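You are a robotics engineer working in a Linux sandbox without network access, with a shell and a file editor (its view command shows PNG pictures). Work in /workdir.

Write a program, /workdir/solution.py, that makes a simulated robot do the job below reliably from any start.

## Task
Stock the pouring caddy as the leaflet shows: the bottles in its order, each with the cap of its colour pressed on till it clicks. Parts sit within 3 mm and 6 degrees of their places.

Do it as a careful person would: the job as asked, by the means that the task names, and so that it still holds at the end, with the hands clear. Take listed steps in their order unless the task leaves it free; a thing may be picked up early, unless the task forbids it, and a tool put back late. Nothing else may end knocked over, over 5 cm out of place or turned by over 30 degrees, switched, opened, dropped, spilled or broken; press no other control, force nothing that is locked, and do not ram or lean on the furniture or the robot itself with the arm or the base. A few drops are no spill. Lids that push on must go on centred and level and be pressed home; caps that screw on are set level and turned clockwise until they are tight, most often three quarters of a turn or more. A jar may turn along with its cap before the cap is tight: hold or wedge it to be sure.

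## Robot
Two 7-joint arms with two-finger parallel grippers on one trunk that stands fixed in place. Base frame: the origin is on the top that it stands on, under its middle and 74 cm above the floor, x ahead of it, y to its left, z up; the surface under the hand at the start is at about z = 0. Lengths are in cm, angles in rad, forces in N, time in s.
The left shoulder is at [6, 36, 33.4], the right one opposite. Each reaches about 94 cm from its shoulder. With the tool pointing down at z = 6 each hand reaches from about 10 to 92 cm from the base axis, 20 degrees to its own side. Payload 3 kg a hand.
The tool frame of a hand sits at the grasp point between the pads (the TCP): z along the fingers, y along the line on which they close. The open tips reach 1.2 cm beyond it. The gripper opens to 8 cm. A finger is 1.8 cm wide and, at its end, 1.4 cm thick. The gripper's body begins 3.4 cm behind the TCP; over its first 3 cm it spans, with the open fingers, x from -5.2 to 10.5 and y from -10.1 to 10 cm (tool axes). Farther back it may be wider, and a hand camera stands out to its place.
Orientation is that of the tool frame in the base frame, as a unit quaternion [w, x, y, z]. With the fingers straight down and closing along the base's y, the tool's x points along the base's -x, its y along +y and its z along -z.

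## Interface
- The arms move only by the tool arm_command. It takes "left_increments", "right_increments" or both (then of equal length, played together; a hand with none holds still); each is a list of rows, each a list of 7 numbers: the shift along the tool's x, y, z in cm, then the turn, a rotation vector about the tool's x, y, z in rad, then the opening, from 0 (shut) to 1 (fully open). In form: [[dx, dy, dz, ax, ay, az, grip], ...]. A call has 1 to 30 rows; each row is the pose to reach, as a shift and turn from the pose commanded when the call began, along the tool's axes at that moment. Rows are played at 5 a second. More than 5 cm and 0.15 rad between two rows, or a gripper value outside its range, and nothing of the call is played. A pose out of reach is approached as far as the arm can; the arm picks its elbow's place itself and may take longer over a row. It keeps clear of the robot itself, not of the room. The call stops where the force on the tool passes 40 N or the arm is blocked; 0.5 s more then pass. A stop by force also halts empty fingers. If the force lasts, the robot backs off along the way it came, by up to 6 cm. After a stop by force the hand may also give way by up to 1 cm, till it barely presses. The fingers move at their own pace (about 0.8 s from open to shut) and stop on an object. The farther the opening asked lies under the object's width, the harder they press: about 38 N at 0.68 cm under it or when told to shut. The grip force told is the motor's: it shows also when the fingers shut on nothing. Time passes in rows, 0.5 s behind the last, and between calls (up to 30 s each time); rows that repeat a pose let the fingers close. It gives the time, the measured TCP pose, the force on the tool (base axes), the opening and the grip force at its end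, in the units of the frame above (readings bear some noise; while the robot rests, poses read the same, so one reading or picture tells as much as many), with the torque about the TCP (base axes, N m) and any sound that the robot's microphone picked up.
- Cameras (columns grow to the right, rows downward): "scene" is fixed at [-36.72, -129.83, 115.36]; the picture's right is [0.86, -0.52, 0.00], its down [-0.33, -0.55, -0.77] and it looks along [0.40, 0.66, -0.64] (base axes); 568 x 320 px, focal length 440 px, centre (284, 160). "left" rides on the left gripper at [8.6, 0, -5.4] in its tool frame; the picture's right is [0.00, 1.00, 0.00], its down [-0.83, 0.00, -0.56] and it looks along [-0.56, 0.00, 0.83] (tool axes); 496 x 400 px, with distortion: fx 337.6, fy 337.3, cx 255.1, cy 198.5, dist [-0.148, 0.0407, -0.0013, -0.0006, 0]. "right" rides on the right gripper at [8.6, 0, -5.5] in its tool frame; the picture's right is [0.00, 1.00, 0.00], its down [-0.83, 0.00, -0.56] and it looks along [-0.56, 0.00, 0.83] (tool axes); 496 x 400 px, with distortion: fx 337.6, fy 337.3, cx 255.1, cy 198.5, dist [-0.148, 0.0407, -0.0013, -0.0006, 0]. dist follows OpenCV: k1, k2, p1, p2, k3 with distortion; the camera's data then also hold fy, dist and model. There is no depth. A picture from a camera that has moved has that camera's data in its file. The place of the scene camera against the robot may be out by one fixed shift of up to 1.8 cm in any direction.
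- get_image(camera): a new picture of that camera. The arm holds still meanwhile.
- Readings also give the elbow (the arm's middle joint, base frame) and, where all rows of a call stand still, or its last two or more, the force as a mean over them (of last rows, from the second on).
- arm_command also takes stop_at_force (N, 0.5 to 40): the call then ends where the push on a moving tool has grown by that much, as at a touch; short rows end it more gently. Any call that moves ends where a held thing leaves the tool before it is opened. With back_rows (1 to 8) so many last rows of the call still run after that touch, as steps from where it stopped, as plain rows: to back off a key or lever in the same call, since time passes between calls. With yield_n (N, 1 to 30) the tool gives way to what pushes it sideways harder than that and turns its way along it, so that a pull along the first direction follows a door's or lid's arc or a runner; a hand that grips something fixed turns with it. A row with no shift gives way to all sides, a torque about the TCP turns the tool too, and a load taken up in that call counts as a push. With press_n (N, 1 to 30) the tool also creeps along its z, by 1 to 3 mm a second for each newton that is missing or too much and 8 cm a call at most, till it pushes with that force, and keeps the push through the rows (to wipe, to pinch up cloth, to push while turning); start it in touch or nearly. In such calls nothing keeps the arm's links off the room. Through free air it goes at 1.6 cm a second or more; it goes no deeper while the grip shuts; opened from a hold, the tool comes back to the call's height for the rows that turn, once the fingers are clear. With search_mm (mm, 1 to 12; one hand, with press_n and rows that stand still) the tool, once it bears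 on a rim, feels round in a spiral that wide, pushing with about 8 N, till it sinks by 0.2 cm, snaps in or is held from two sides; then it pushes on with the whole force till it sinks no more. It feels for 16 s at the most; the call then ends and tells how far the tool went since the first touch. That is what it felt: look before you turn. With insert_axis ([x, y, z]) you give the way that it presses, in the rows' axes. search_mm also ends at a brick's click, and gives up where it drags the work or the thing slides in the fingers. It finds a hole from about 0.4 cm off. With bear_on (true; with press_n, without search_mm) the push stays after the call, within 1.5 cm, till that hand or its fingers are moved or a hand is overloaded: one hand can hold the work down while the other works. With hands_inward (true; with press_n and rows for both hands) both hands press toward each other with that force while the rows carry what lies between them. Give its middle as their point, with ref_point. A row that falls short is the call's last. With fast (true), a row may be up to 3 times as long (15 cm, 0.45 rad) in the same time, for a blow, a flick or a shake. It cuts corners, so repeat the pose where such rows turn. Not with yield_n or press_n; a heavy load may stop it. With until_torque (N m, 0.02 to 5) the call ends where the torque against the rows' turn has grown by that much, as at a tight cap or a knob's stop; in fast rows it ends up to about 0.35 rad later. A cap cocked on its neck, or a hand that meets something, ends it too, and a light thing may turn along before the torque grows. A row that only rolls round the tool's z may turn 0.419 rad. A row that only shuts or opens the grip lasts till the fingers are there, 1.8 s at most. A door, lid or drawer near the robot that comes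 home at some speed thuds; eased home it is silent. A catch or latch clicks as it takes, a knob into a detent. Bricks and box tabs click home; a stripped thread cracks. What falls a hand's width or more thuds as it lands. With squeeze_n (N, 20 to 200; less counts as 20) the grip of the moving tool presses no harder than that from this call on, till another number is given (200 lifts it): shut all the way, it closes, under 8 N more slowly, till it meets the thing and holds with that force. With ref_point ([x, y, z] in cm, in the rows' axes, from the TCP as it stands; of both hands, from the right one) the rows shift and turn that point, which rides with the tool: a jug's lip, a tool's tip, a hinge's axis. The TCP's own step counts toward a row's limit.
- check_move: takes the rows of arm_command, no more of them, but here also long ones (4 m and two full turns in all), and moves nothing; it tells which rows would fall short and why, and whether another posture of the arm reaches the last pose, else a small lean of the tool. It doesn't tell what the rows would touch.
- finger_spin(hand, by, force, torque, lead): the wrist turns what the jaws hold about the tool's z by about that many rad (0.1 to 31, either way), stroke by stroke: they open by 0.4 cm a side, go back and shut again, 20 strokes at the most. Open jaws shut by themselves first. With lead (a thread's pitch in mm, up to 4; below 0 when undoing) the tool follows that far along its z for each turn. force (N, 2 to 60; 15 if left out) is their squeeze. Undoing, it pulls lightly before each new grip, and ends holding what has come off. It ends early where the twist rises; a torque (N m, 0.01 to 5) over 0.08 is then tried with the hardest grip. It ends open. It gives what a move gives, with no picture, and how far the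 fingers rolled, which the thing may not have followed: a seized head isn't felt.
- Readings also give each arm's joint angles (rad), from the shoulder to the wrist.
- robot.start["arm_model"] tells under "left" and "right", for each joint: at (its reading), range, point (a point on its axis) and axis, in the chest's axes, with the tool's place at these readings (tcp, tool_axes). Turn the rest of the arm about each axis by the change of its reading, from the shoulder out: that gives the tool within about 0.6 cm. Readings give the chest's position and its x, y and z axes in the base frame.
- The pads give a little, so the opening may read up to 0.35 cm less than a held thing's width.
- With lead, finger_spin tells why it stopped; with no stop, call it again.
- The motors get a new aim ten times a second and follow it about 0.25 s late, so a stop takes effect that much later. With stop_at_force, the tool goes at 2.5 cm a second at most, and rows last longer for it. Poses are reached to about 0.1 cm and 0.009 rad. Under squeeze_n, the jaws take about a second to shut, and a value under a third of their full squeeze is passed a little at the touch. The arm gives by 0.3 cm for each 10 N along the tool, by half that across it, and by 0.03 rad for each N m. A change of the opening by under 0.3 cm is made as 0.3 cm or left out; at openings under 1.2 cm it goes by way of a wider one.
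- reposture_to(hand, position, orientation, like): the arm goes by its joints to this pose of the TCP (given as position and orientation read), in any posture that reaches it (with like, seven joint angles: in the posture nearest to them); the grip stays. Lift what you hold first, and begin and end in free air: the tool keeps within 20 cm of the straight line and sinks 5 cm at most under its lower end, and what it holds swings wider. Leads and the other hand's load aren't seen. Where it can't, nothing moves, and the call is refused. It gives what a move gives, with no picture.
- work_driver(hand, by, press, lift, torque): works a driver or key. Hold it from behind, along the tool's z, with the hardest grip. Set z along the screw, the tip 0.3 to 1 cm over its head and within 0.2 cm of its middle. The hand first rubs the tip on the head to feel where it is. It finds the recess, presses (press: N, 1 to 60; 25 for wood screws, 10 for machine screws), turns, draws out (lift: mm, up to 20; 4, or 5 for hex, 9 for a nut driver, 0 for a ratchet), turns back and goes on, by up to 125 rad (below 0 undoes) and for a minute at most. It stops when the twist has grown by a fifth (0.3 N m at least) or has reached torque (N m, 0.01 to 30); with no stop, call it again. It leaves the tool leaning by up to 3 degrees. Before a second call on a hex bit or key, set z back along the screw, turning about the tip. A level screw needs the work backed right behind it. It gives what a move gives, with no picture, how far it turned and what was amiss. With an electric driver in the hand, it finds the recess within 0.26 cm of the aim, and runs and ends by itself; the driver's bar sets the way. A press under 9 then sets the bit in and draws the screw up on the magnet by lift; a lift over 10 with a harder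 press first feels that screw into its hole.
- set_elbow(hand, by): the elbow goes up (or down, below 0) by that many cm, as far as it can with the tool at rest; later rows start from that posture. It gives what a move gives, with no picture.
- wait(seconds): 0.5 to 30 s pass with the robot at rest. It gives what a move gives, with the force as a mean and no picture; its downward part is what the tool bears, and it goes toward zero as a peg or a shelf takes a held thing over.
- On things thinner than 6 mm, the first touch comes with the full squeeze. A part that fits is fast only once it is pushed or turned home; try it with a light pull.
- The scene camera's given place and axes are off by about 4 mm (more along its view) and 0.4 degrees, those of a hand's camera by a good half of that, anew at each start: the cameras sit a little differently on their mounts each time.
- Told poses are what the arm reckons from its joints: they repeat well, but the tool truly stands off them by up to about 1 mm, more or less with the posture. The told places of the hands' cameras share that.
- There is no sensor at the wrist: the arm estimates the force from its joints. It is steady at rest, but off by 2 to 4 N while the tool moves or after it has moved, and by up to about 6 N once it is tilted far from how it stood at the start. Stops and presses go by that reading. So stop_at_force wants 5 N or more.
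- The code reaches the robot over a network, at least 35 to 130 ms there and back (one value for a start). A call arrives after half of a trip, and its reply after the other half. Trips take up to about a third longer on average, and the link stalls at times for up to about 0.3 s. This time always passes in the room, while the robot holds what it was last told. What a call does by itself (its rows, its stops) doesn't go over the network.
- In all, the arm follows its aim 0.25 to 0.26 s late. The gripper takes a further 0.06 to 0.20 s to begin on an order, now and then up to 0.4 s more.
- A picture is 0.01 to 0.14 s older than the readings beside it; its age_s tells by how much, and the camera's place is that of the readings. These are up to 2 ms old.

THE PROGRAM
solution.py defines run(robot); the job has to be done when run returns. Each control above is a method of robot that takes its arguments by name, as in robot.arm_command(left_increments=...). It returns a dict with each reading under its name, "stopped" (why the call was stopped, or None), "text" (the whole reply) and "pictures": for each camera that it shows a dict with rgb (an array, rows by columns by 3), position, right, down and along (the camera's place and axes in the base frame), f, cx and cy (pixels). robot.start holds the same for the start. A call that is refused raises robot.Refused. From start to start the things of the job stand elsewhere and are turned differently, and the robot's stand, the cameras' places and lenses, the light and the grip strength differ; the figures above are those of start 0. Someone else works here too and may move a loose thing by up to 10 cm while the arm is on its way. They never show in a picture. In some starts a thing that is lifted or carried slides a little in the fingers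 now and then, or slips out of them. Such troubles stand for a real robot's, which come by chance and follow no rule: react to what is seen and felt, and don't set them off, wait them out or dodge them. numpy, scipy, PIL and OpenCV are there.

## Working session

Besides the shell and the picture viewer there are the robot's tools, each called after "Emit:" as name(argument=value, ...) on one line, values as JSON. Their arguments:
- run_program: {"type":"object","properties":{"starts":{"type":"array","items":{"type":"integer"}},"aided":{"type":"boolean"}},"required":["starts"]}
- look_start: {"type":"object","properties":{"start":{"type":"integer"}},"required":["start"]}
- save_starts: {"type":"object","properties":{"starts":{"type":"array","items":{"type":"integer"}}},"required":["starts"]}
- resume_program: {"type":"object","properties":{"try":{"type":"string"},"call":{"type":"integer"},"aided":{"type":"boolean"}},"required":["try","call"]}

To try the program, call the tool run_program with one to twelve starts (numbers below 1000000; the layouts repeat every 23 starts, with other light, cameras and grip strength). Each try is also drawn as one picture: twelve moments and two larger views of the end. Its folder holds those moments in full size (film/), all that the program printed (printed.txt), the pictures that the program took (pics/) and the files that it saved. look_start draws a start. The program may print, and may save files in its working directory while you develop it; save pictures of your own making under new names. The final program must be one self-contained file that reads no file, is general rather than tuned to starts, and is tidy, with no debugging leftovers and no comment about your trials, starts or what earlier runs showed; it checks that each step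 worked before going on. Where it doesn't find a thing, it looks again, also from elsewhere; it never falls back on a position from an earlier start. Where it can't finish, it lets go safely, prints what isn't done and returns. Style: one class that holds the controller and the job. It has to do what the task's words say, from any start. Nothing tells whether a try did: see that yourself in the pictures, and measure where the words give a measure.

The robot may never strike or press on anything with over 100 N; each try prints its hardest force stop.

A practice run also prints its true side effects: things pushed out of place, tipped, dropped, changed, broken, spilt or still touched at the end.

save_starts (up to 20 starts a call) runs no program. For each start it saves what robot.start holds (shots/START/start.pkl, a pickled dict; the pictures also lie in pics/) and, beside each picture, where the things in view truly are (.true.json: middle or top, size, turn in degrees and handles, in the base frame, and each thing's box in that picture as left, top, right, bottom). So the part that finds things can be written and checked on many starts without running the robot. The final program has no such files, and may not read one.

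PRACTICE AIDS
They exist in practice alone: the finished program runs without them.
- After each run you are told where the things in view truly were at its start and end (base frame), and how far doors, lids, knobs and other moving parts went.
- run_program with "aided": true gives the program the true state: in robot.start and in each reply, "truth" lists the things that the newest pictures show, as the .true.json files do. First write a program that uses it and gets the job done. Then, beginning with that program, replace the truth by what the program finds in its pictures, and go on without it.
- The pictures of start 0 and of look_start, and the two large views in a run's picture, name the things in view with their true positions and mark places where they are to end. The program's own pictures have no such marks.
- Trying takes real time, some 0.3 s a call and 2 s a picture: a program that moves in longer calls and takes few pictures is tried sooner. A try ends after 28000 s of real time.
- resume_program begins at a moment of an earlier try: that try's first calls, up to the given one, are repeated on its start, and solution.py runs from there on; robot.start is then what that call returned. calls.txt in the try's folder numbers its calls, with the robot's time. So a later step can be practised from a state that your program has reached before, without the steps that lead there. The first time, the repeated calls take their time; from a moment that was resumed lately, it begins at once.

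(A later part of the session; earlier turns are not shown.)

```bash
cd /workdir; wc -l src/*.py; cat src/50_motion.py
```

```text
   160 src/10_geometry.py
   174 src/20_arms.py
   273 src/30_kit.py
   379 src/40_vision.py
   242 src/50_motion.py
   261 src/60_seeing.py
   361 src/70_handling.py
   111 src/80_job.py
  1961 total
# ------------------------------------------------------------------------ controller and job

CRUISE = 13.5  # Height above which hands and loads cross the table.
ATTEMPTS, PASSES = 12, 3
# Until the room has been seen, the arms keep out of the far part of the table and from beside it.
UNSEEN_ROOM = [box((64, -200, 0), (200, 200, 200)), box((CLEAR_AHEAD, -200, 0), (200, 200, 30)), *sides(-44, 44)]
# A way to bring a hand down on a thing in that pose: from which posture, with the other arm in which,
# and the direction from which it makes the last stretch.
Reach = namedtuple("Reach", "cost hand grip pose posture park lift")
# How a hand leaves again: along lift up to a level, then straight to the place at which it started in that posture.
WayOut = namedtuple("WayOut", "lift level start posture")
Load = namedtuple("Load", "thing hand grip")


def cheapest(reaches):
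    return min(reaches, key=lambda reach: reach.cost, default=None)


class Setback(Exception):
    """A step did not work."""


class CaddyStocker:
    """Drives the robot and does the job."""

    def __init__(self, robot):
        self.robot = robot
        self.reading = dict(robot.start)
        self.rng = np.random.default_rng(0)
        self.opening = dict.fromkeys(HANDS, FULL_GAP)
        self.mount = {hand: CAMERA.copy() for hand in HANDS}
        self.wood = dict.fromkeys(HANDS, WOOD)
        self.pad_views = {hand: [] for hand in HANDS}
        self.shunned = {hand: [] for hand in HANDS}
        self.caddy, self.rack, self.leaflet = Thing(CADDY, "brown"), Thing(RACK, "wood"), Thing(LEAFLET, "white")
        self.stock = stock_list(self.caddy)
        self.things = [self.caddy, self.rack, self.leaflet, *self.stock]
        self.room_solids = UNSEEN_ROOM
        self.grid = self.free = None         # Points on the table, and which of them have nothing strange on them.
        self.way_out = {}                    # For a hand that is down, how it came there.
        self.load = None
        self.last_seen = {}
        self.missed = defaultdict(list)      # For a thing, the poses in which the fingers did not get it.
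        self.unfaced = {thing for thing in self.stock if thing.shape is CAP}  # Their mouths may be at either end.
        self.faint = set()                   # Things that are hard to see, so that not seeing them means little.
        self.given_up = set()                # Lost things that have been searched for in vain.
        self.done = set()
        self.setbacks = self.misses = 0      # Setbacks with the thing that is due, and since the last pick.
        self.heard = ""

    # ---- talking to the robot

    def call(self, control, **arguments):
        """Runs a control and returns why it was stopped, if it was."""
        try:
            reply = getattr(self.robot, control)(**arguments)
        except self.robot.Refused as refusal:
            raise Setback(f"{control} was refused: {refusal}") from refusal
        self.reading.update(reply)
        self.heard += reply.get("heard") or ""
        return reply["stopped"]

    def read(self, hand, name):
        return np.array(self.reading[f"{hand}_{name}"], float)

    def tool(self, hand):
        pose = shift(*self.read(hand, "position"))
        pose[:3, :3] = Rotation.from_quat(np.roll(self.read(hand, "orientation"), -1)).as_matrix()
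        return pose

    def posture(self, hand):
        return self.read(hand, "joint angles")

    def play(self, hand, steps, **options):
        rows = [[*map(float, step), self.opening[hand] / FULL_GAP] for step in steps]
        return self.call("arm_command", **{f"{hand}_increments": rows}, **options)

    def glide(self, hand, *goals, stride=3.0, start=None, **options):
        """Moves the tool along straight lines through the goals, by at most stride for each row; tells why it did not arrive.

        The moves count from where the tool is, or from start: where it would be if nothing pressed on it.
        """
        rows, start = [np.zeros(6)], self.tool(hand) if start is None else start
        for goal in goals:
            way = six_of(inverse(start) @ goal) - rows[-1]
            count = int(max(norm(way[:3]) / stride, norm(way[3:]) / min(0.1, stride / 5))) + 1
            rows += list(rows[-1] + np.linspace(0, way, min(count, 30 // len(goals)) + 1)[1:])
        stopped = self.play(hand, rows[1:], **options)
        return stopped or not self.has_reached(hand, goals[-1]) and f"the {hand} arm falls short"

    def has_reached(self, hand, goal):
        miss = six_of(inverse(goal) @ self.tool(hand))
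        return norm(miss[:3]) < 0.45 and norm(miss[3:]) < 0.04

    def approach(self, hand, *goals, **options):
        """Like glide, but not to arrive is a setback, after which the arm shuns the postures of that way down."""
        stopped = self.glide(hand, *goals, **options)
        if not self.has_reached(hand, goals[-1]):
            self.shunned[hand] += [self.posture(hand), self.way_out[hand].posture]
            raise Setback(stopped)

    def set_fingers(self, hand, opening, **options):
        self.opening[hand] = float(np.clip(opening, 0, FULL_GAP))
        self.play(hand, [np.zeros(6)], **options)

    # ---- planning motions

    def solids(self, *without):
        return [solid for thing in self.things if thing.pose is not None and thing not in without for solid in thing.solids]

    def scene(self, hand, other, level, *without):
        """The solids and the zones that an arm must keep clear of, with the other in that posture and the table at that level."""
        arm = arm_solids(OTHER[hand], other)
        return (Solids(TRUNK + arm + self.room_solids + self.solids(*without) + [floor_at(level)]),
                Solids(FOOT_ZONES + [solid._replace(pad=solid.pad + BERTH) for solid in arm]))

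    def carries(self, hand):
        return self.load is not None and self.load.hand == hand

    def spheres(self, hand):
        """The hand, with its load."""
        spheres = hand_spheres(self.opening[hand])
        return with_load(spheres, self.load.thing, self.load.grip) if self.carries(hand) else spheres

    def is_at(self, hand, posture):
        return np.abs(self.posture(hand) - posture).max() < 0.2

    def parks(self, hand):
        """Where the arm can wait, the nearest first."""
        return sorted(PARKS, key=lambda park: norm(park - self.posture(hand)))

    def aversion(self, hand, postures, other):
        """High for postures at a joint's limit, folded, close to the other arm's shoulder, and where the robot would not go before."""
        wrists, shoulder = carry(link_frames(hand, postures)[:, 8], [(0, 0, -13)]), link_spheres(link_frames(OTHER[hand], other), (1, 2))
        costs = 4 * ramp(-sphere_gap(wrists, np.array([12]), *shoulder), -2.5, 5) + 4 * np.exp(-limit_room(postures) / 0.04).sum(1)
        costs += 4 * ramp(postures[:, 3], 2.95, 0.12) + 2 * ramp(-postures[:, 5], -0.2, 0.5) * ramp(np.abs(postures[:, 4]), 1.1, 0.6)
        return costs + sum(4 * (np.abs(postures - shunned).max(1) < 0.4) for shunned in self.shunned[hand])

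    def effort(self, hand, postures, park):
        """The cost of going to each posture, with the other arm parked there."""
        return posture_cost(postures, self.posture(hand)) + self.aversion(hand, postures, park) + 0.5 * (not self.is_at(OTHER[hand], park))

    def route(self, hand, goal):
        """Postures from the present one to the goal between which the arm can swing freely, high over the table."""
        start, spheres = self.posture(hand), self.spheres(hand)
        scenes = self.scene(hand, self.posture(OTHER[hand]), 0), [Solids([floor_at(CRUISE - 1.5)] + (self.held().solids if self.carries(OTHER[hand]) else []))]
        vias = start + self.rng.uniform(size=(900, 1)) * (goal - start)
        vias += self.rng.uniform(-0.7, 1, (900, 1)).clip(0) * (DRAWN_IN - vias) * (DRAWN_IN != 0)
        vias += self.rng.normal(size=(900, 7)) * np.linspace(0.15, 1.0, 900)[:, None] * (1, 0.8, 0.6, 0.8, 0.6, 0.7, 1)
        end_room = [arm_room(hand, np.array([start, goal]), spheres, *scene) for scene in scenes]

        def passable(a, b):
            path = np.linspace(a, b, int(np.abs(b - a).max() / 0.035) + 2)
            away = np.abs(path[:, None] - (start, goal)).max(2)
            wanted = [np.minimum(1.5, (room - slack + 4 * away).min(1)) for room, slack in zip(end_room, (0.1, 1.0))]
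            return all((arm_room(hand, path[first::5], spheres, *scene) >= least[first::5]).all()
                       for first in (2, 4, 0, 1, 3) if first < len(path) for scene, least in zip(scenes, wanted))

        if passable(start, goal):
            return [start, goal]
        vias = vias[limit_room(vias).min(1) > 0.1]
        vias = vias[np.min([arm_room(hand, vias, spheres, *scene) for scene in scenes], axis=0) > 2.5]
        nodes = np.vstack([goal, vias[::len(vias) // 120 + 1]])
        to_goal = norm(nodes - goal) + 0.5 * (np.arange(len(nodes)) > 0)
        tolls = 0.5 + 0.4 * self.aversion(hand, nodes, self.posture(OTHER[hand])) * (np.arange(len(nodes)) > 0)
        queue, reached = [(0.0, 0.0, -1, ())], set()
        for _ in range(2500):
            if not queue:
                break
            _, length, node, trail = heapq.heappop(queue)
            points = [start] + [nodes[index] for index in trail]
            if node in reached or trail and not passable(*points[-2:]):
                continue
            if node == 0:
                return points
            reached.add(node)
            lengths = length + norm(nodes - points[-1]) + tolls
            for index, total in enumerate(lengths):
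                heapq.heappush(queue, (total + 3 * to_goal[index], total, index, trail + (index,)))
        raise Setback(f"no free way for the {hand} arm")

    def stray(self, hand, posture):
        """How far the arm's links are from where they are in that posture."""
        frames = link_frames(hand, np.array([posture, self.posture(hand)]))
        return norm(frames[0, :, :3, 3] - frames[1, :, :3, 3])[[4, 5, 8]].max()

    def reposture(self, hand, posture):
        """Goes to a posture by the joints or, where the robot refuses that, by leading the tool along the same way."""
        pose, start = tool_at(hand, posture), self.posture(hand)
        try:
            stopped = self.call("reposture_to", hand=hand, position=pose[:3, 3].tolist(), like=posture.tolist(),
                                orientation=np.roll(Rotation.from_matrix(pose[:3, :3]).as_quat(), 1).tolist())
        except Setback:
            for via in np.linspace(start, posture, int(np.abs(posture - start).max() / 0.3) + 2)[1:]:
                if stopped := self.glide(hand, tool_at(hand, via)) or self.stray(hand, via) > 8 and "the arm strays from its way":
                    break
        if stopped:
            raise Setback(stopped)

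    def swing(self, hand, goal):
        points = self.route(hand, goal)
            for posture in np.linspace(a, b, int(np.abs(b - a)[:6].max() / 0.9) + 2)[1:]:
                self.reposture(hand, posture)
        if self.stray(hand, goal) > 2.5:
            self.reposture(hand, goal)
        if self.stray(hand, goal) > 6 or norm((self.tool(hand) - tool_at(hand, goal))[:3, 3]) > 1:
            raise Setback(f"the {hand} arm has not reached its posture")

    def park(self, hand, posture):
        for _ in range(3):
            with suppress(Setback):
                if not self.is_at(hand, posture):
                    self.swing(hand, posture)
        if not self.is_at(hand, posture):
            raise Setback(f"the {hand} arm cannot get out of the way")

    def travel(self, hand, goal, park):
        """Parks the other arm and brings this one to a posture."""
        self.park(OTHER[hand], park)
        try:
            self.swing(hand, goal)
        except Setback:
            self.shunned[hand].append(goal)
            raise

    def come_down(self, hand, goal, lift, distance, **options):
        """Brings a hand to that distance from the goal, in the direction of lift, and notes the way back."""
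        hover = shift(*distance * lift) @ goal
        self.way_out.setdefault(hand, WayOut(lift, hover[2, 3], self.tool(hand)[:3, 3], self.posture(hand)))
        self.approach(hand, hover, stride=1.5, **options)

    def rise(self, hand):
        """Takes a hand back the way it came down, also if its load slips out meanwhile."""
        if hand in self.way_out:
            lift, level, start, _ = self.way_out.pop(hand)
            for _ in range(2):
                tool = self.tool(hand)
                goals = shift(*max(level - tool[2, 3], 0) * lift / lift[2]) @ tool, shift(*start - tool[:3, 3]) @ tool
                if "left the tool" not in (self.glide(hand, *goals, stride=1.2) or ""):
                    break
```

```bash
cd /workdir; cat src/60_seeing.py
```

```text
    # ---- seeing

    def calibrate(self, hand, data):
        """Measures how the camera sits on its hand, from where it shows the open pads."""
        self.pad_views[hand].append(Picture(data, hand, np.eye(4), CAMERA, []))
        found = fit(Thing(PADS, "black", np.eye(4)), self.pad_views[hand], [], (0.14, 0.14, 0.3, 0.0015, 0.0015, 0.0015), CAMERA)
        if found.score > 0.5:
            self.mount[hand][:] = inverse(found.pose) @ CAMERA

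    def picture(self, hand):
        self.call("wait", seconds=0.5)
        data = self.robot.get_image(camera=hand)["pictures"][hand]
        if self.read(hand, "finger_gap") > FULL_GAP - 0.05 and len(self.pad_views[hand]) < 5:
            self.calibrate(hand, data)
        arms = arm_solids(OTHER[hand], self.posture(OTHER[hand]), -3.4) + arm_solids(hand, self.posture(hand))[:12]
        fingers = [solid for side in HANDS for solid in finger_solids(self.tool(side), self.read(side, "finger_gap"))]
        picture = Picture(data, hand, self.tool(hand), self.mount[hand], TRUNK + arms + fingers, self.wood[hand])
        picture.balance(self.solids())
        self.wood[hand] = picture.wood
        return picture

    def look(self, points, distance, slants, headings=around(12), without=(), earlier=(), hands=None):
        """A picture from the place that shows most of the points, away from where the earlier ones were taken."""
        eyes = np.array([shift(*points.mean(0)) @ turn("z", angle) @ turn("y", -slant) @ shift(z=distance)
                         for slant in slants for angle in headings]) @ DOWN @ turn("z", np.pi / 2)
        tools, solids = eyes @ inverse(CAMERA), self.solids(*without)
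        shown = np.array([replace(self.pad_views["left"][0], tool=tool, robot=TRUNK + finger_solids(tool, FULL_GAP))
                         .shows(points, solids).mean() for tool in tools])
        view_costs = 8 * (1 - shown) + sum(4 * np.exp(-3 * norm(eyes[:, :3, 3] - old.eye) / distance) for old in earlier)
        for _ in range(4):
            options = []
            for hand in hands or ([self.load.hand] if self.load else HANDS):
                postures, index = solve_postures(hand, tools, 33)
                park = self.posture(OTHER[hand]) if self.carries(OTHER[hand]) else self.parks(OTHER[hand])[0]
                costs, scene = self.effort(hand, postures, park) + view_costs[index], self.scene(hand, park, CRUISE - 1.5)
                for batch in np.array_split(np.argsort(costs), len(costs) // 150 + 1) if len(costs) else ():
                    free = batch[arm_room(hand, postures[batch], self.spheres(hand), *scene) > 1.5]
                    if len(free):
                        options.append((costs[free[0]], hand, postures[free[0]], park))
                        break
            if options:
                _, hand, posture, park = min(options)
                with suppress(Setback):
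                    self.travel(hand, posture, park)
                    return self.picture(hand)
        raise Setback("no place to look from")

    def overview(self, places, distance, slants=(0, 0.25, 0.5), earlier=()):
        """Pictures of the table around each of the places that can be looked at."""
        pictures = []
        for place in places:
            points = table_grid(np.subtract(place, 0.4 * distance), np.add(place, 0.45 * distance), 0.1 * distance).reshape(-1, 3)
            with suppress(Setback):
                pictures.append(self.look(points, distance, slants, earlier=earlier))
        return pictures

    def look_round(self, place, distance, earlier=()):
        """Pictures of the table around a place from above and from two sides, other than the earlier ones."""
        pictures = []
        for slants in ((0, 0.25, 0.4), (0.5, 0.7), (0.5, 0.7)):
            pictures += self.overview([place], distance, slants, [*earlier, *pictures])
        return pictures

    def move(self, thing, pose):
        """Notes a thing's pose, or with None that it is lost or lifted; what is in or on it goes along."""
        old, thing.pose = thing.pose, pose
        if old is not None:
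            self.last_seen[thing] = carry(old, [thing.shape.middle])[0]
        for rider in self.things:
            if rider.base is thing and pose is not None and rider in self.done:
                self.move(rider, rider.goal)
            elif rider.base is thing and rider.pose is not None:
                self.move(rider, None if pose is None else pose @ inverse(old) @ rider.pose)

    def note(self, thing, sighting, base=None):
        """Takes a sighting for true if it is clear enough, and tells if it is; less will do in the thing's seat."""
        is_clear = sighting.score > thing.shape.sure * (0.4 if thing in self.done else 0.7 if base and base is thing.host else 1)
        if is_clear:
            self.move(thing, sighting.pose)
            thing.base = base
        return is_clear

    def alike(self, thing):
        """The solids of what has the same colour as the thing."""
        others = [other for other in self.things if other.colour != thing.colour or other is thing]
        return self.solids(*others) + (TRUNK if thing.colour in MUTED else [])

    def spot(self, thing, pictures, grid):
        """Searches the pictures for a thing in its usual rest somewhere on the grid; tells if it is clearly there."""
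        solids = self.solids(thing)
        poses = likely_poses(thing, thing.shape.rests[0], pictures, grid, solids, self.alike(thing), 4)
        for reach in (0.7, 0.3):
            sightings = [sight(replace(thing, pose=pose), pictures, solids, sliding(replace(thing, pose=pose), reach)) for pose in poses]
            poses = [sighting.pose for sighting in sightings]
        if sightings:
            self.last_seen[thing] = best_of(sightings).pose[:3, 3]
        return self.note(thing, best_of(sightings))

    def spot_leaflet(self, pictures, grid):
        """Finds the leaflet's stand by the strip of table that its foot covers."""
        covered = 1 - 2 * colour_map(pictures, "wood", grid, 0, self.solids())
        poses = best_footprints(covered, grid, LEAFLET.points, np.linspace(-0.3, 0.3, 31), 1)
        self.leaflet.pose = poses[0] if poses else None

    def spot_rack(self, pictures, grid):
        """Finds the rack, which hardly stands out from the table, together with what stands in it."""
        plates = (thing for thing in self.stock if thing.shape in PLATES)
        slots = {thing: slot for thing, slot in zip(plates, RACK_SLOTS) if thing.base is self.rack or thing not in self.last_seen}
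        inmates = [replace(thing, pose=slot) for thing, slot in slots.items()]
        parts = [part._replace(points=carry(inmate.pose, part.points)) for inmate in inmates for part in inmate.shape.parts]
        whole = replace(RACK, parts=RACK.parts + parts, solids=RACK.solids + [solid for inmate in inmates for solid in inmate.solids])
        solids, sightings = self.solids(self.rack, *slots), []
        for inmate in inmates[:1]:
            for pose in likely_poses(inmate, shift(z=0.5), pictures, grid, solids, (), 3):
                pose = fit(replace(inmate, pose=pose), pictures, solids, (0.4, 0.4, 0, 0, 0, 0.15)).pose
                guesses = [pose @ flip @ inverse(twin.pose) for flip in inmate.shape.turns for twin in inmates if twin.shape is inmate.shape]
                sightings += [fit(Thing(whole, "teal", guess), pictures, solids, (0.3, 0.3, 0, 0, 0, 0.06)) for guess in guesses]
        if self.note(self.rack, best_of(sightings)):
            for thing, slot in slots.items():
                thing.pose, thing.base = self.rack.pose @ slot, self.rack

    def survey(self):
        """Finds the caddy, then the leaflet, the stock and the bounds of the room."""
        pictures = []
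        for place in itertools.product((27, 40, 15), (12, -15, 42, -42)):
            pictures += self.overview([place], 48)
            if pictures and self.spot(self.caddy, pictures, table_grid((0, -70), (60, 80))):
                break
        else:
            raise Setback("the caddy was not found")
        y = self.caddy.middle[1]
        self.grid = table_grid((-6, y - 70), (80, y + 70))
        places = [(x, y + side) for side, rows in zip((42, 14, -14, -42), itertools.cycle(((18, 50), (50, 18)))) for x in rows]
        pictures += self.overview(places, 46)
        self.move(self.caddy, fit(self.caddy, pictures, [], sliding(self.caddy, 0.3)).pose)
        near = self.grid[20:-25, 40:-30]
        self.spot_leaflet(pictures, table_grid((36, y - 40), (64, y + 40)))
        self.spot_rack(pictures, near)
        for thing in sorted(self.stock, key=lambda thing: (thing.shape is CAP, -thing.shape.sure)):
            if thing.shape not in PLATES:
                self.spot(thing, pictures, near)
        self.find_lost(self.caddy)
        self.free, room = chart_table(pictures, self.grid, self.solids())
        self.room_solids = room + (UNSEEN_ROOM[1:2] if self.leaflet.pose is None else [])

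    def find(self, thing):
        """Looks for a lost thing: around where it was last, then all over the table, from ever new sides."""
        y, last = self.grid[..., 1].mean(), self.last_seen.get(thing)
        places = [] if last is None else [(last[:2], 36), (last[:2], 28)]
        pictures = []
        for place, distance in places + [((x, y + side), 38) for side in (0, 34, -34) for x in (52, 20)]:
            pictures += self.look_round(place, distance, pictures)
            if pictures:
                self.locate(thing, pictures[-6:], table_grid(np.subtract(place, 24), np.add(place, 24)))
            if thing.pose is not None:
                if last is not None and norm(thing.middle - last) < 0.5:
                    self.faint.add(thing)
                if thing.shape.mouth:
                    self.unfaced.add(thing)
                self.given_up.discard(thing)
                return
        self.missed[thing].clear()
        self.given_up.add(thing)
        raise Setback(f"the {thing} was not found")

    def locate(self, thing, pictures, grid):
        """Notes where the pictures show a lost thing: in its seat, in the rack, or anyhow and anywhere on the grid."""
        if thing is self.caddy:
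            self.spot(thing, pictures, self.grid)
        elif thing is self.rack or thing.shape in PLATES and thing not in self.last_seen:
            self.spot_rack(pictures, self.grid)
        else:
            seated, racked = self.sight_seated(thing, pictures), self.sight_racked(thing, pictures)
            best = clearest(best_of((seated, racked)), sight_fallen(thing, pictures, grid, self.solids(), self.alike(thing), self.missed[thing]))
            if best is seated or best is racked:
                self.note(thing, best, thing.host if best is seated else self.rack)
            elif self.note(thing, best) and self.caddy.pose is not None:
                is_sunk = Solids(self.caddy.solids).room(carry(best.pose[None], thing.shape.skin), np.zeros(1)) < -0.5
                thing.base = self.caddy if is_sunk and abs(best.pose[2, 2]) > 0.95 else None

    def find_lost(self, due):
        """Finds what has got lost, since it may be in the way; only the thing that is due must be found."""
        for thing in self.things:
            if thing.pose is None and thing is not self.leaflet and not (self.load and self.load.thing is thing):
                if thing in (due, self.caddy):
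                    self.find(thing)
                elif thing not in self.done | self.given_up:
                    with suppress(Setback):
                        self.find(thing)

    def sight_racked(self, thing, pictures):
        """The best sighting of the thing in a free slot of the rack."""
        slots = self.rack.pose @ RACK_SLOTS if self.rack.pose is not None and thing.shape in PLATES else ()
        taken = [other.pose[:3, 3] for other in self.stock if other.base is self.rack and other.pose is not None]
        return best_of(self.resight(replace(thing, pose=slot, base=self.rack), pictures, self.solids())
                       for slot in slots if all(norm(slot[:3, 3] - foot) > 2 for foot in taken))

    def sight_seated(self, thing, pictures):
        """The best sighting of the thing in its seat or stuck on its way in."""
        def at(height, aside, along):
            spread = aside, aside, along, aside / 4, aside / 4, 0.02 * (thing.shape.spins < ROUND)
            return sight(replace(thing, pose=shift(z=height) @ thing.goal), pictures, self.solids(thing), spread)

        if not self.is_ready(thing):
            return best_of(())
        return clearest(best_of(at(0, aside, 0.05) for aside in (0.06, 0.12)), *(at(share * thing.shape.entry, 0.12, 0.4) for share in (0.5, 1)))

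    def resight(self, thing, pictures, solids, doubt=1):
        """Looks for a thing close to where it is taken to be: leaning in the rack, slid on a level surface, or askew."""
        if thing.base is self.rack:
            return sight(thing, pictures, solids, doubt * np.array((0.08, 0.04, 0.04, 0.025, 0.012, 0.01)), thing.pose, TRUST)
        if thing.is_level:
            return sight(thing, pictures, solids, sliding(thing, 0.3 * doubt), trust=TRUST)
        askew, level = sight(thing, pictures, solids, *tumbling(thing, 0.15 * doubt), TRUST), laid_down(thing.shape, thing.pose)
        if thing.base or apart(thing.shape, thing.pose, level) > 1:
            return askew
        return clearest(self.resight(replace(thing, pose=level), pictures, solids, doubt), askew)

    def review(self, picture, wanted):
        """Refits the wanted thing and the loose ones in a picture, and notices those that are gone from their places."""
        lost = []
        for thing in self.things:
            if thing.pose is None or thing is self.leaflet or thing.base and thing is not wanted:
                continue
            solids = self.solids(thing) + (self.held().solids if self.load else [])
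            shown = picture.shows(thing.probes, solids)
            least = 0.7 if thing is not wanted else 0.05 if thing is self.caddy else 0.3
            if shown.mean() > least and norm(picture.eye - thing.middle) < 40:
                found = self.resight(thing, [picture], solids)
                if thing is wanted and found.score < thing.shape.sure:
                    found = clearest(found, self.resight(thing, [picture], solids, 3))
                is_bare = likeness(picture.tones(thing.probes[shown]), "wood").mean() > 0.6
                if found.score > 0.5 * thing.shape.sure:
                    self.move(thing, found.pose)
                elif shown.mean() > 0.7 and thing.base in (None, self.rack) and thing not in self.faint and (thing is wanted or is_bare):
                    lost.append(thing)
        for thing in lost:
            self.move(thing, None)
        if lost:
            raise Setback(f"the {lost[0]} is no longer where it was")

    def face(self, thing):
        """Finds out on which side a hollow thing has its mouth, by looking at the sides that may have it."""
        shape, pictures = thing.shape, []
        twins = shift(*shape.middle) @ turn("y", around(shape.mouth.twins)) @ shift(*-shape.middle)
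        evidence, headings = np.zeros(len(twins)), around(24)
        for _ in range(5):
            doubtful = twins[evidence > evidence.max() - 0.1]
            outwards = unit(carry(thing.pose @ doubtful, shape.mouth.rim).mean(1) - thing.middle)
            is_facing = ((turn("z", headings) @ turn("y", -0.7))[:, :3, 2] @ outwards.T).max(1) > 0.5
            if len(doubtful) == 1 or not is_facing.any():
                break
            try:
                pictures.append(self.look(thing.probes, 27, (0.6, 0.75), headings[is_facing], [thing], pictures))
            except Setback:
                return
            self.review(pictures[-1], thing)
            evidence += [openness(pictures[-1], replace(thing, pose=thing.pose @ twin), self.solids(thing)) for twin in twins]
        thing.pose = thing.pose @ twins[np.argmax(evidence)]
        self.unfaced.discard(thing)
```

```bash
cd /workdir; cat src/70_handling.py
```

```text
    # ---- planning picks and places

    def obstacles(self, thing):
        """What a hand at the thing must keep clear of, the arms aside."""
        return Solids(TRUNK + [zone._replace(pad=BERTH - 0.2) for zone in FOOT_ZONES] + self.room_solids + self.solids(thing))

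    def reach(self, hand, grip, thing, poses, costs=(0.0,), head_on=False):
        """The cheapest way to hold the thing by that grip in one of the poses: from straight above, or head on along the fingers."""
        poses = (np.array(poses)[:, None] @ thing.shape.turns).reshape(-1, 4, 4)
        tools = poses @ grip.pose
        costs = np.repeat(costs, len(thing.shape.turns)) + grip.cost + 3 * np.abs(tools[:, 2, 1]) + self.rng.uniform(0, 0.7 * self.setbacks)
        lifts = -tools[:, :3, 2] if head_on else np.tile(UP, (len(tools), 1))
        usable = np.flatnonzero(is_over_table(tools, grip))
        if not len(usable):
            return None
        fingers, scene = np.vstack([finger_spheres(opening_for(grip)), finger_spheres(grip.width)]), self.obstacles(thing)
        for part, least, wanted in ((HAND_SPHERES, 0.25, 0.8), (fingers, 0.05, 0.3)):
            centres = np.hstack([carry(tools[usable], part[:, :3]) + run * lifts[usable, None] for run in np.linspace(0, thing.shape.clearing, 3)])
            gaps = scene.room(centres, np.tile(part[:, 3], 3))
            costs[usable] += 3 * np.exp(-np.maximum(gaps, 0) / wanted)
            usable = usable[gaps > least]
            if not len(usable):
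                return None
        postures, index = solve_postures(hand, tools[usable], 41)
        is_near_other, options = norm((poses[0] - ARM_FOOT[OTHER[hand]])[:2, 3]) < 36, []
        for park in self.parks(OTHER[hand]):
            if len(postures) and (is_near_other or not options):
                totals = costs[usable[index]] + self.effort(hand, postures, park)
                order = np.argsort(totals)
                best = np.r_[order[:300], order[300::len(order) // 400 + 1]]
                chosen = usable[index[best]]
                options += filter(None, [self.descent(hand, grip, thing, park, postures[best], poses[chosen], lifts[chosen], totals[best])])
        return cheapest(options)

    def descent(self, hand, grip, thing, park, postures, poses, lifts, costs):
        """Of the postures that hold the thing in the poses, the cheapest to which the arm can come down."""
        scene, spheres = self.scene(hand, park, 0, thing), hand_spheres(opening_for(grip))
        gaps = arm_room(hand, postures, spheres[:7], *scene)
        if gaps.max() <= 0:
            return None
        postures, poses, lifts, costs = (values[gaps > 0] for values in (postures, poses, lifts, costs + 2 * np.exp(-np.maximum(gaps, 0) / 1.5)))
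        loaded, tools = with_load(spheres, thing, grip), poses @ grip.pose
        full = CRUISE - (carry(tools[0], loaded[:, :3])[:, 2] - loaded[:, 3]).min()
        runs = np.linspace(0, max(full, 7), 13)[:, None, None]
        beyond = np.maximum(runs - thing.shape.clearing, 0)
        is_beyond = beyond.ravel() > 0
        outward = unit((tools - ARM_FOOT[hand])[:, :3, 3] * (1, 1, 0))
        for extra, slant in enumerate((0 * outward, -tools[:, :3, 2] * (1, 1, 0), outward, 2 * outward - 0.5 * UP, np.eye(3)[0] + 0 * outward)):
            paths, counts = follow(hand, postures, shifts((runs - beyond) * lifts + beyond * (UP + slant)) @ tools)
            totals, found = costs + 0.15 * (len(runs) - counts), []
            hopeful = [option for option in np.argsort(totals) if counts[option] > 4]
            for option in hopeful[:8] + hopeful[8::6]:
                if found and totals[option] > min(found)[0]:
                    break
                path, steps = paths[option, :counts[option]], slice(counts[option])
                gaps = np.where(is_beyond[steps], arm_room(hand, path, loaded, *scene), arm_room(hand, path, spheres, *scene))
                to_thing = arm_room(hand, path, spheres, Solids(replace(thing, pose=poses[option]).solids))
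                is_open = np.cumprod((gaps > np.linspace(-0.2, 0.8, 13)[steps]) & (to_thing > -0.1)) > 0
                tops = np.flatnonzero(is_open & is_beyond[steps] & (np.minimum(gaps, to_thing) > 1.5))
                if len(tops) and is_open[4]:
                    sums = costs[option] + 0.15 * (len(runs) - 1 - tops) + np.maximum.accumulate(self.aversion(hand, path, park))[tops]
                    found.append((sums.min(), option, tops[np.argmin(sums)]))
            if found:
                cost, option, top = min(found)
                return Reach(cost + min(extra, 1), hand, grip, poses[option], paths[option, top], park, lifts[option])
        return None

    def snatches(self, cap, width):
        """Ways to get a cap out of a corner with a loose grip, whichever way it lies: random tries, of which the roomiest breed.

        In a wide grip the cap may lie nearer to one finger, which then sweeps it to the middle.
        """
        low, high = np.array([(0, -1.1, -1.4, 1.4 - width / 2, 0.5), (2 * np.pi, 1.1, 1.4, width / 2 - 1.4, 0.85)])
        grip = Grip(shift(z=1.8) @ DOWN, width, 4 + 0.4 * width, True)
        spheres, scene = hand_spheres(opening_for(grip)), self.obstacles(cap)
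        spheres, tries = np.vstack([spheres, spheres - (0, 0, CAP.clearing, 0)]), self.rng.uniform(low, high, (2000, 5))
        for count in (80, 60, 0):
            tools = shift(*cap.middle) @ turn("z", tries[:, 0]) @ shifts(tries[:, 2:]) @ turn("y", tries[:, 1]) @ DOWN
            gaps = scene.room(carry(tools, spheres[:, :3]), spheres[:, 3]) - 9 * ~is_over_table(tools, grip)
            order = np.argsort(0.1 * tries[:, 2] ** 2 - np.minimum(gaps, 0.5) + self.rng.uniform(0, 0.1, len(gaps)))
            chosen = tries[order[:240]]
            tries = np.clip(tries[order[:count]].repeat(12, 0) + 0.04 * (high - low) * self.rng.normal(size=(12 * count, 5)), low, high)
        poses, costs = tools[order[:240]] @ inverse(grip.pose), 3 * chosen[:, 2] ** 2 + 0.3 * np.abs(chosen[:, 3]) + 3 * (chosen[:, 4] - 0.5)
        picks, stand_in = [], replace(cap, shape=replace(CAP, spins=1))
        for hand, part in itertools.product(HANDS, (0, 1)):
            if pick := self.reach(hand, grip, stand_in, poses[part::2], costs[part::2], True):
                tool = pick.pose @ grip.pose
                swept = shift(*tool[:3, 1] * (tool[:3, 1] @ (tool[:3, 3] - cap.middle))) @ cap.pose
                picks.append(pick._replace(pose=swept, grip=grip._replace(pose=inverse(swept) @ tool)))
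        return picks

    def reach_seat(self, hand, grip, thing):
        """Like reach, for the thing's seat; what slides in far may be let go above it."""
        if grip.loose or not self.is_ready(thing):
            return None
        drops = np.arange(0, thing.shape.drop + 0.1, 0.5)
        return self.reach(hand, grip, thing, [shift(z=drop) @ thing.goal for drop in drops], drops)

    def free_places(self, thing, avoid=()):
        """Places on the table where the thing can be put down, the roomy ones near the caddy first."""
        clearance = CELL * ndimage.distance_transform_edt(np.pad(self.free, 1))[1:-1:10, 1:-1:10].ravel()
        places = self.grid[::10, ::10].reshape(-1, 3)
        around_it = Solids(self.solids(thing) + TRUNK + FOOT_ZONES + [drum(14, 0, 5, shift(*place)) for place in avoid])
        clearance = np.minimum(clearance, around_it.room(places[:, None] + UP, np.array([7.0])) + 7)
        order = np.argsort(0.5 * norm(places - self.caddy.middle) - 4 * clearance + np.abs(places[:, 0] - 35))
        chosen = []
        for place in places[order][clearance[order] > min(thing.shape.radius, 4) + 2]:
            if all(norm(place - other) > 9 for other in chosen):
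                chosen.append(place)
        return chosen[:10]

    def reach_stopover(self, hand, grip, thing, avoid=()):
        """A way to put the thing down: best so that it can be seated from there, else as near to its usual rest as may be."""
        finishers, options = self.finishers(thing), []
        rank = thing.shape.best_rest(grip)
        for place in self.free_places(thing, avoid):
            for rest in thing.shape.rests[rank:max(rank + 1, 2)]:
                for angle in around(1 if thing.shape.spins == ROUND and abs(rest[2, 2]) > 0.9 else 8):
                    pose = shift(*place) @ turn("z", angle) @ rest
                    if put := self.reach(hand, grip, thing, [pose, shift(z=0.3) @ pose], (0, 3)):
                        takes = filter(None, (self.reach(*finisher, thing, [pose], head_on=True) for finisher in finishers))
                        options.append(put._replace(cost=put.cost + min((take.cost for take in takes), default=30 + rest[2, 2] ** 2)))
            if sum(option.cost < 30 or rank or not finishers for option in options) > 2:
                break
        return cheapest(options)

    def finishers(self, thing):
        """The hands and the usual grips with which the thing can be seated."""
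        return [(hand, grip) for hand in HANDS for grip in thing.shape.grips if self.reach_seat(hand, grip, thing)]

    def plan_pick(self, thing, avoid=()):
        """The best way to take the thing: so that it can be seated at once, else, or to clear some places, for a stopover."""
        picks = []
        for choice in (thing.shape.grips, thing.shape.spare_grips):
            direct = []
            for grip, hand in itertools.product(sorted(choice, key=lambda grip: grip.cost), HANDS):
                if direct and 2 * grip.cost + 2 > min(direct)[0]:
                    break
                if norm(((thing.pose @ grip.pose)[:3, 3] - thing.middle)[:2]) > thing.shape.lever:
                    continue
                if pick := self.reach(hand, grip, thing, [thing.pose], head_on=thing.base is None):
                    picks.append(pick)
                    if put := not avoid and self.reach_seat(hand, grip, thing):
                        direct.append((pick.cost + put.cost, len(picks) - 1))
            if direct:
                return picks[min(direct)[1]]
            if any(pick.cost < 9 and not thing.shape.best_rest(pick.grip) for pick in picks):
                break
        else:
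            for width in (2.8, 5.0, 7.1) if thing.shape is CAP else ():
                if width < 3 or min((pick.cost for pick in picks), default=99) > 16:
                    picks += self.snatches(thing, width)
        for pick in sorted(picks, key=lambda pick: pick.cost + 6 * thing.shape.best_rest(pick.grip))[:6]:
            if self.reach_stopover(pick.hand, pick.grip, thing, avoid):
                return pick
        return None

    # ---- picking and placing

    def held(self):
        """The load, as it is now in the hand."""
        return replace(self.load.thing, pose=self.tool(self.load.hand) @ inverse(self.load.grip.pose))

    def settle(self, hand, goal, point, tolerance):
        """Nudges the tool until a point that rides with it is where it would be with the tool at the goal."""
        for _ in range(4):
            tool = self.tool(hand)
            miss = (carry(goal, [point]) - carry(tool, [point]))[0]
            if norm(miss * (1, 1, 0.4)) < tolerance:
                break
            self.glide(hand, shift(*0.8 * miss) @ tool)

    def check_load(self):
        thing, hand, grip = self.load
        if not (1.3 if grip.loose else max(grip.width - 0.5, 0.08)) < self.read(hand, "finger_gap") < grip.width + 0.3:
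            self.last_seen[thing] = self.held().middle
            self.load = None
            raise Setback(f"the {thing} is not in the fingers")

    def pick(self, thing, way):
        _, hand, grip, pose, posture, park, lift = way
        hold, clearing = inverse(thing.pose) @ pose @ grip.pose, thing.shape.clearing
        self.travel(hand, posture, park)
        self.review(self.picture(hand), thing)
        if norm((thing.pose @ hold - pose @ grip.pose)[:3, 3]) > 1.2:
            raise Setback(f"the {thing} has shifted")
        self.opening[hand] = opening_for(grip)
        self.come_down(hand, thing.pose @ hold, lift, clearing)
        self.review(self.picture(hand), thing)
        goal = thing.pose @ hold
        is_shallow = thing.shape in PLATES and grip.width > 1 and not thing.base
        above = shift(z=0.25 * is_shallow) @ goal
        self.approach(hand, shift(*(clearing - 0.5) * lift) @ above, above, stride=0.7, stop_at_force=7)
        self.settle(hand, above, np.zeros(3), 0.13)
        if is_shallow:
            self.glide(hand, shift(z=-0.25) @ goal, stride=0.06, stop_at_force=5)
        slack = inverse(goal) @ self.tool(hand)
        self.set_fingers(hand, 0, squeeze_n=thing.shape.squeeze)
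        self.load = Load(thing, hand, grip._replace(pose=grip.pose @ shift(slack[0, 3], 0, slack[2, 3])))
        self.missed[thing].append(thing.pose)
        self.move(thing, None)
        thing.base, self.misses = None, 0
        self.check_load()
        self.missed[thing].clear()
        self.rise(hand)
        self.check_load()

    def aim(self, host):
        """Looks at the load and at what it goes into, and corrects where both are taken to be."""
        thing, hand, grip = self.load
        picture = self.picture(hand)
        self.check_load()
        spin = 0.01 * (thing.shape.spins < ROUND)
        axes = shift(*picture.tool[:3, 3]) @ turn("z", heading(picture.tool[:3, 1]) - np.pi / 2)
        kept, slid, swung = (0.015, 0.015, 0.02, 0.008, 0.012, spin), (0.06, 0.03, 0.5, 0.01, 0.04, spin), (0.1, 0.02, 0.1, 0.008, 0.12, spin)
        found = clearest(*(sight(self.held(), [picture], self.solids(), spread, axes, TRUST) for spread in (kept, slid, swung)))
        if found.score > 0.4 * thing.shape.sure and not grip.loose:
            self.load = Load(thing, hand, grip._replace(pose=inverse(found.pose) @ picture.tool))
        self.review(picture, self.caddy)
        if host and host.base:
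            spread = np.add(sliding(host, 0.04), (0, 0, 0.02, 0, 0, 0))
            self.move(host, fit(host, [picture], self.solids(host) + self.held().solids, spread).pose)

    def check_grip(self):
        """Lets the other hand look how a plate has swung between the pads; its own hand sees it only edge on."""
        thing, hand, grip = self.load
        tool = self.tool(hand)
        headings = heading(tool[:3, 1]) + np.add.outer((0, np.pi), np.linspace(-0.7, 0.7, 5)).ravel()
        picture = self.look(self.held().probes, 30, (1.1, 1.25, 1.4), headings, hands=[OTHER[hand]])
        found = best_of(sight(self.held(), [picture], self.solids(), (0.2, 0.1, 0.3, 0, swing, 0), tool, TRUST) for swing in (0.05, 0.15))
        if found.score > thing.shape.sure:
            moved = six_of(inverse(tool) @ found.pose @ grip.pose) * (1, 0, 1, 0, 1, 0)
            self.load = Load(thing, hand, grip._replace(pose=grip.pose @ inverse(motion(moved))))

    def edge_in(self, rim):
        """Works a sharp-edged load over the rim, one corner first; where that meets the rim, it tries a little to the side.

        Tells if the arm had the room to cant the load.
        """
        thing, hand, grip = self.load
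        corners, steps = (np.array(column) for column in zip(*thing.shape.ways_in))
        tools = rim @ steps @ grip.pose
        canted = follow(hand, np.tile(self.posture(hand), (len(tools), 1)), [tools[:, 1]] * 2)[0][:, -1]
        gaps = np.minimum(arm_room(hand, canted, hand_spheres(grip.width), *self.scene(hand, self.posture(OTHER[hand]), 0)), 20 * limit_room(canted).min(1) - 1)
        gaps[follow(hand, canted, [tools[:, 1]])[1] == 0] = -9
        if gaps.max() < 0:
            return False
        merits = np.minimum(gaps, 1) - 0.1 * norm((corners - grip.pose[:3, 3])[:, :2]) + self.rng.uniform(0, 0.7 * self.misses, len(gaps))
        best = np.argmax(merits - 99 * (gaps < 0))
        aside = unit(np.cross(UP, rim[:3, :3] @ corners[best]))
        for count, offset in enumerate(self.rng.normal(0, 0.04 * min(self.misses, 3)) + np.array((0, 0.1, -0.1, 0.2, -0.2, 0.3, -0.3))):
            goal = shift(*offset * aside) @ tools[best, 0]
            self.approach(hand, shift(z=0.5 * bool(count)) @ self.tool(hand), goal, stride=0.7)
            self.settle(hand, goal, carry(inverse(grip.pose), [corners[best]])[0], 0.045)
            _, dipped, pressed, upright, centred = tools[best] @ inverse(tools[best, 0]) @ self.tool(hand)
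            if not self.glide(hand, dipped, stride=0.2, stop_at_force=6) and (self.tool(hand) - dipped)[2, 3] < 0.125:
                self.glide(hand, pressed, stride=0.2, start=dipped)
                if not self.glide(hand, upright, centred, stride=0.2, start=pressed, stop_at_force=12):
                    return True
                break
        raise Setback(f"the {thing} does not go in")

    def lower(self, pose, force):
        """Lowers the load to that pose or until it meets that force, and tells how far it stays off."""
        hand = self.load.hand
        self.glide(hand, shift(z=pose[2, 3] - self.held().pose[2, 3] - 0.1) @ self.tool(hand), stride=0.4, stop_at_force=force)
        self.check_load()
        off = (self.held().pose - pose)[:3, 3]
        return off[2] if norm(off[:2]) < 0.7 else np.inf

    def slide_in(self, pose, entry):
        """Lowers the load to that pose; where it meets a rim, it feels for the opening."""
        thing, hand, _ = self.load
        slack = np.clip(entry / 2, 0.4, 0.8)
        if (height := self.lower(pose, 7)) > slack:
            if height > entry - 0.6 > 0 and thing.shape not in PLATES:
                self.play(hand, np.zeros((2, 6)), press_n=8, search_mm=min(4 + 2 * self.misses, 9), insert_axis=(-self.tool(hand)[2, :3]).tolist())
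                self.check_load()
            if self.lower(pose, 14) > (slack if entry else 1.4):
                raise Setback(f"the {thing} does not go in")

    def press_on(self):
        """Presses the cap in the fingers down, ever harder, until it clicks."""
        cap, hand, _ = self.load
        for force in (22, 30, 37):
            if "snap" not in self.heard:
                self.glide(hand, shift(z=-1.8) @ self.tool(hand), stride=0.15, stop_at_force=force)
        if "snap" not in self.heard:
            raise Setback(f"the {cap} has not clicked")

    def place(self, put, host):
        """Brings the load down as planned, into the host or onto the table, and lets go."""
        thing, hand, grip = self.load
        local = inverse(host.pose) @ put.pose if host else put.pose
        entry = thing.shape.entry - (put.pose - thing.goal)[2, 3] if host else 0
        self.travel(hand, put.posture, put.park)
        for height in (thing.shape.clearing, entry + 0.35 if host else 1.5):
            self.aim(host)
            pose = host.pose @ local if host else local
            self.come_down(hand, pose @ self.load.grip.pose, UP, height)
        is_canted = host and thing.shape.corner and (self.misses != 2 or thing.shape in PLATES)
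        if not (is_canted and self.edge_in(shift(z=entry) @ pose)):
            self.settle(hand, shift(z=height) @ pose @ self.load.grip.pose, inverse(self.load.grip.pose)[:3, 3], 0.045 if host else 0.3)
        self.heard = ""
        self.slide_in(pose, entry)
        if host and thing.shape is CAP:
            self.press_on()
            self.done.add(thing)
        self.release(thing.goal if host else pose, host)
        if not host and (grip.loose or self.misses):
            self.move(thing, None)

    def release(self, pose, base):
        """Lets go of the load, which is in that pose, and takes the hand up."""
        thing, hand, grip = self.load
        self.set_fingers(hand, opening_for(grip))
        self.load, thing.base = None, base
        self.move(thing, pose)
        self.rise(hand)
        self.set_fingers(hand, FULL_GAP)

    def let_go(self):
        """Sets the load down as it is held: on a free place if the arm gets there, else where it is."""
        thing, hand, grip = self.load
        grounded = shift(z=-carry(self.held().pose, thing.shape.points)[:, 2].min()) @ self.held().pose
        centred = shift(*-self.held().middle[:2]) @ grounded
        poses = [shift(*place) @ turn("z", angle) @ centred for place in self.free_places(thing)[:4] for angle in around(4)]
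        with suppress(Setback):
            if put := poses and self.reach(hand, grip, thing, poses, np.zeros(len(poses))):
                self.travel(hand, put.posture, put.park)
                grounded = put.pose
        with suppress(Setback):
            self.come_down(hand, grounded @ grip.pose, UP, 0, stop_at_force=7)
        self.release(self.held().pose, None)
        self.move(thing, None)

    def take(self, thing):
        """Picks the thing up or, if it is hemmed in, the nearest of its neighbours that can be moved."""
        loose = [other for other in self.stock if other.pose is not None and other.base is None and other is not thing]
        for other in [thing] + sorted(loose, key=lambda other: norm(other.middle - thing.middle)):
            if norm(other.middle - thing.middle) < 22 and (way := self.plan_pick(other, [] if other is thing else [thing.middle])):
                return self.pick(other, way)
        raise Setback(f"neither hand can take the {thing} to its place")

    def deliver(self, due):
        """Seats the load if it is the thing that is due and the grip allows it, else puts it down on the table."""
        if self.misses and self.load.thing.shape in PLATES:
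            with suppress(Setback):
                self.check_grip()
        thing, hand, grip = self.load
        seat = thing is due and self.reach_seat(hand, grip, thing)
        avoid = [] if thing is due else [due.middle]
        is_balky = self.misses > (6 if thing.shape in PLATES else 2)
        if stopover := (not seat or is_balky or thing in self.unfaced) and self.reach_stopover(hand, grip, thing, avoid):
            self.place(stopover, None)
        elif seat:
            self.place(seat, thing.host)
        else:
            self.let_go()
            raise Setback(f"there was no good place for the {thing}")
```

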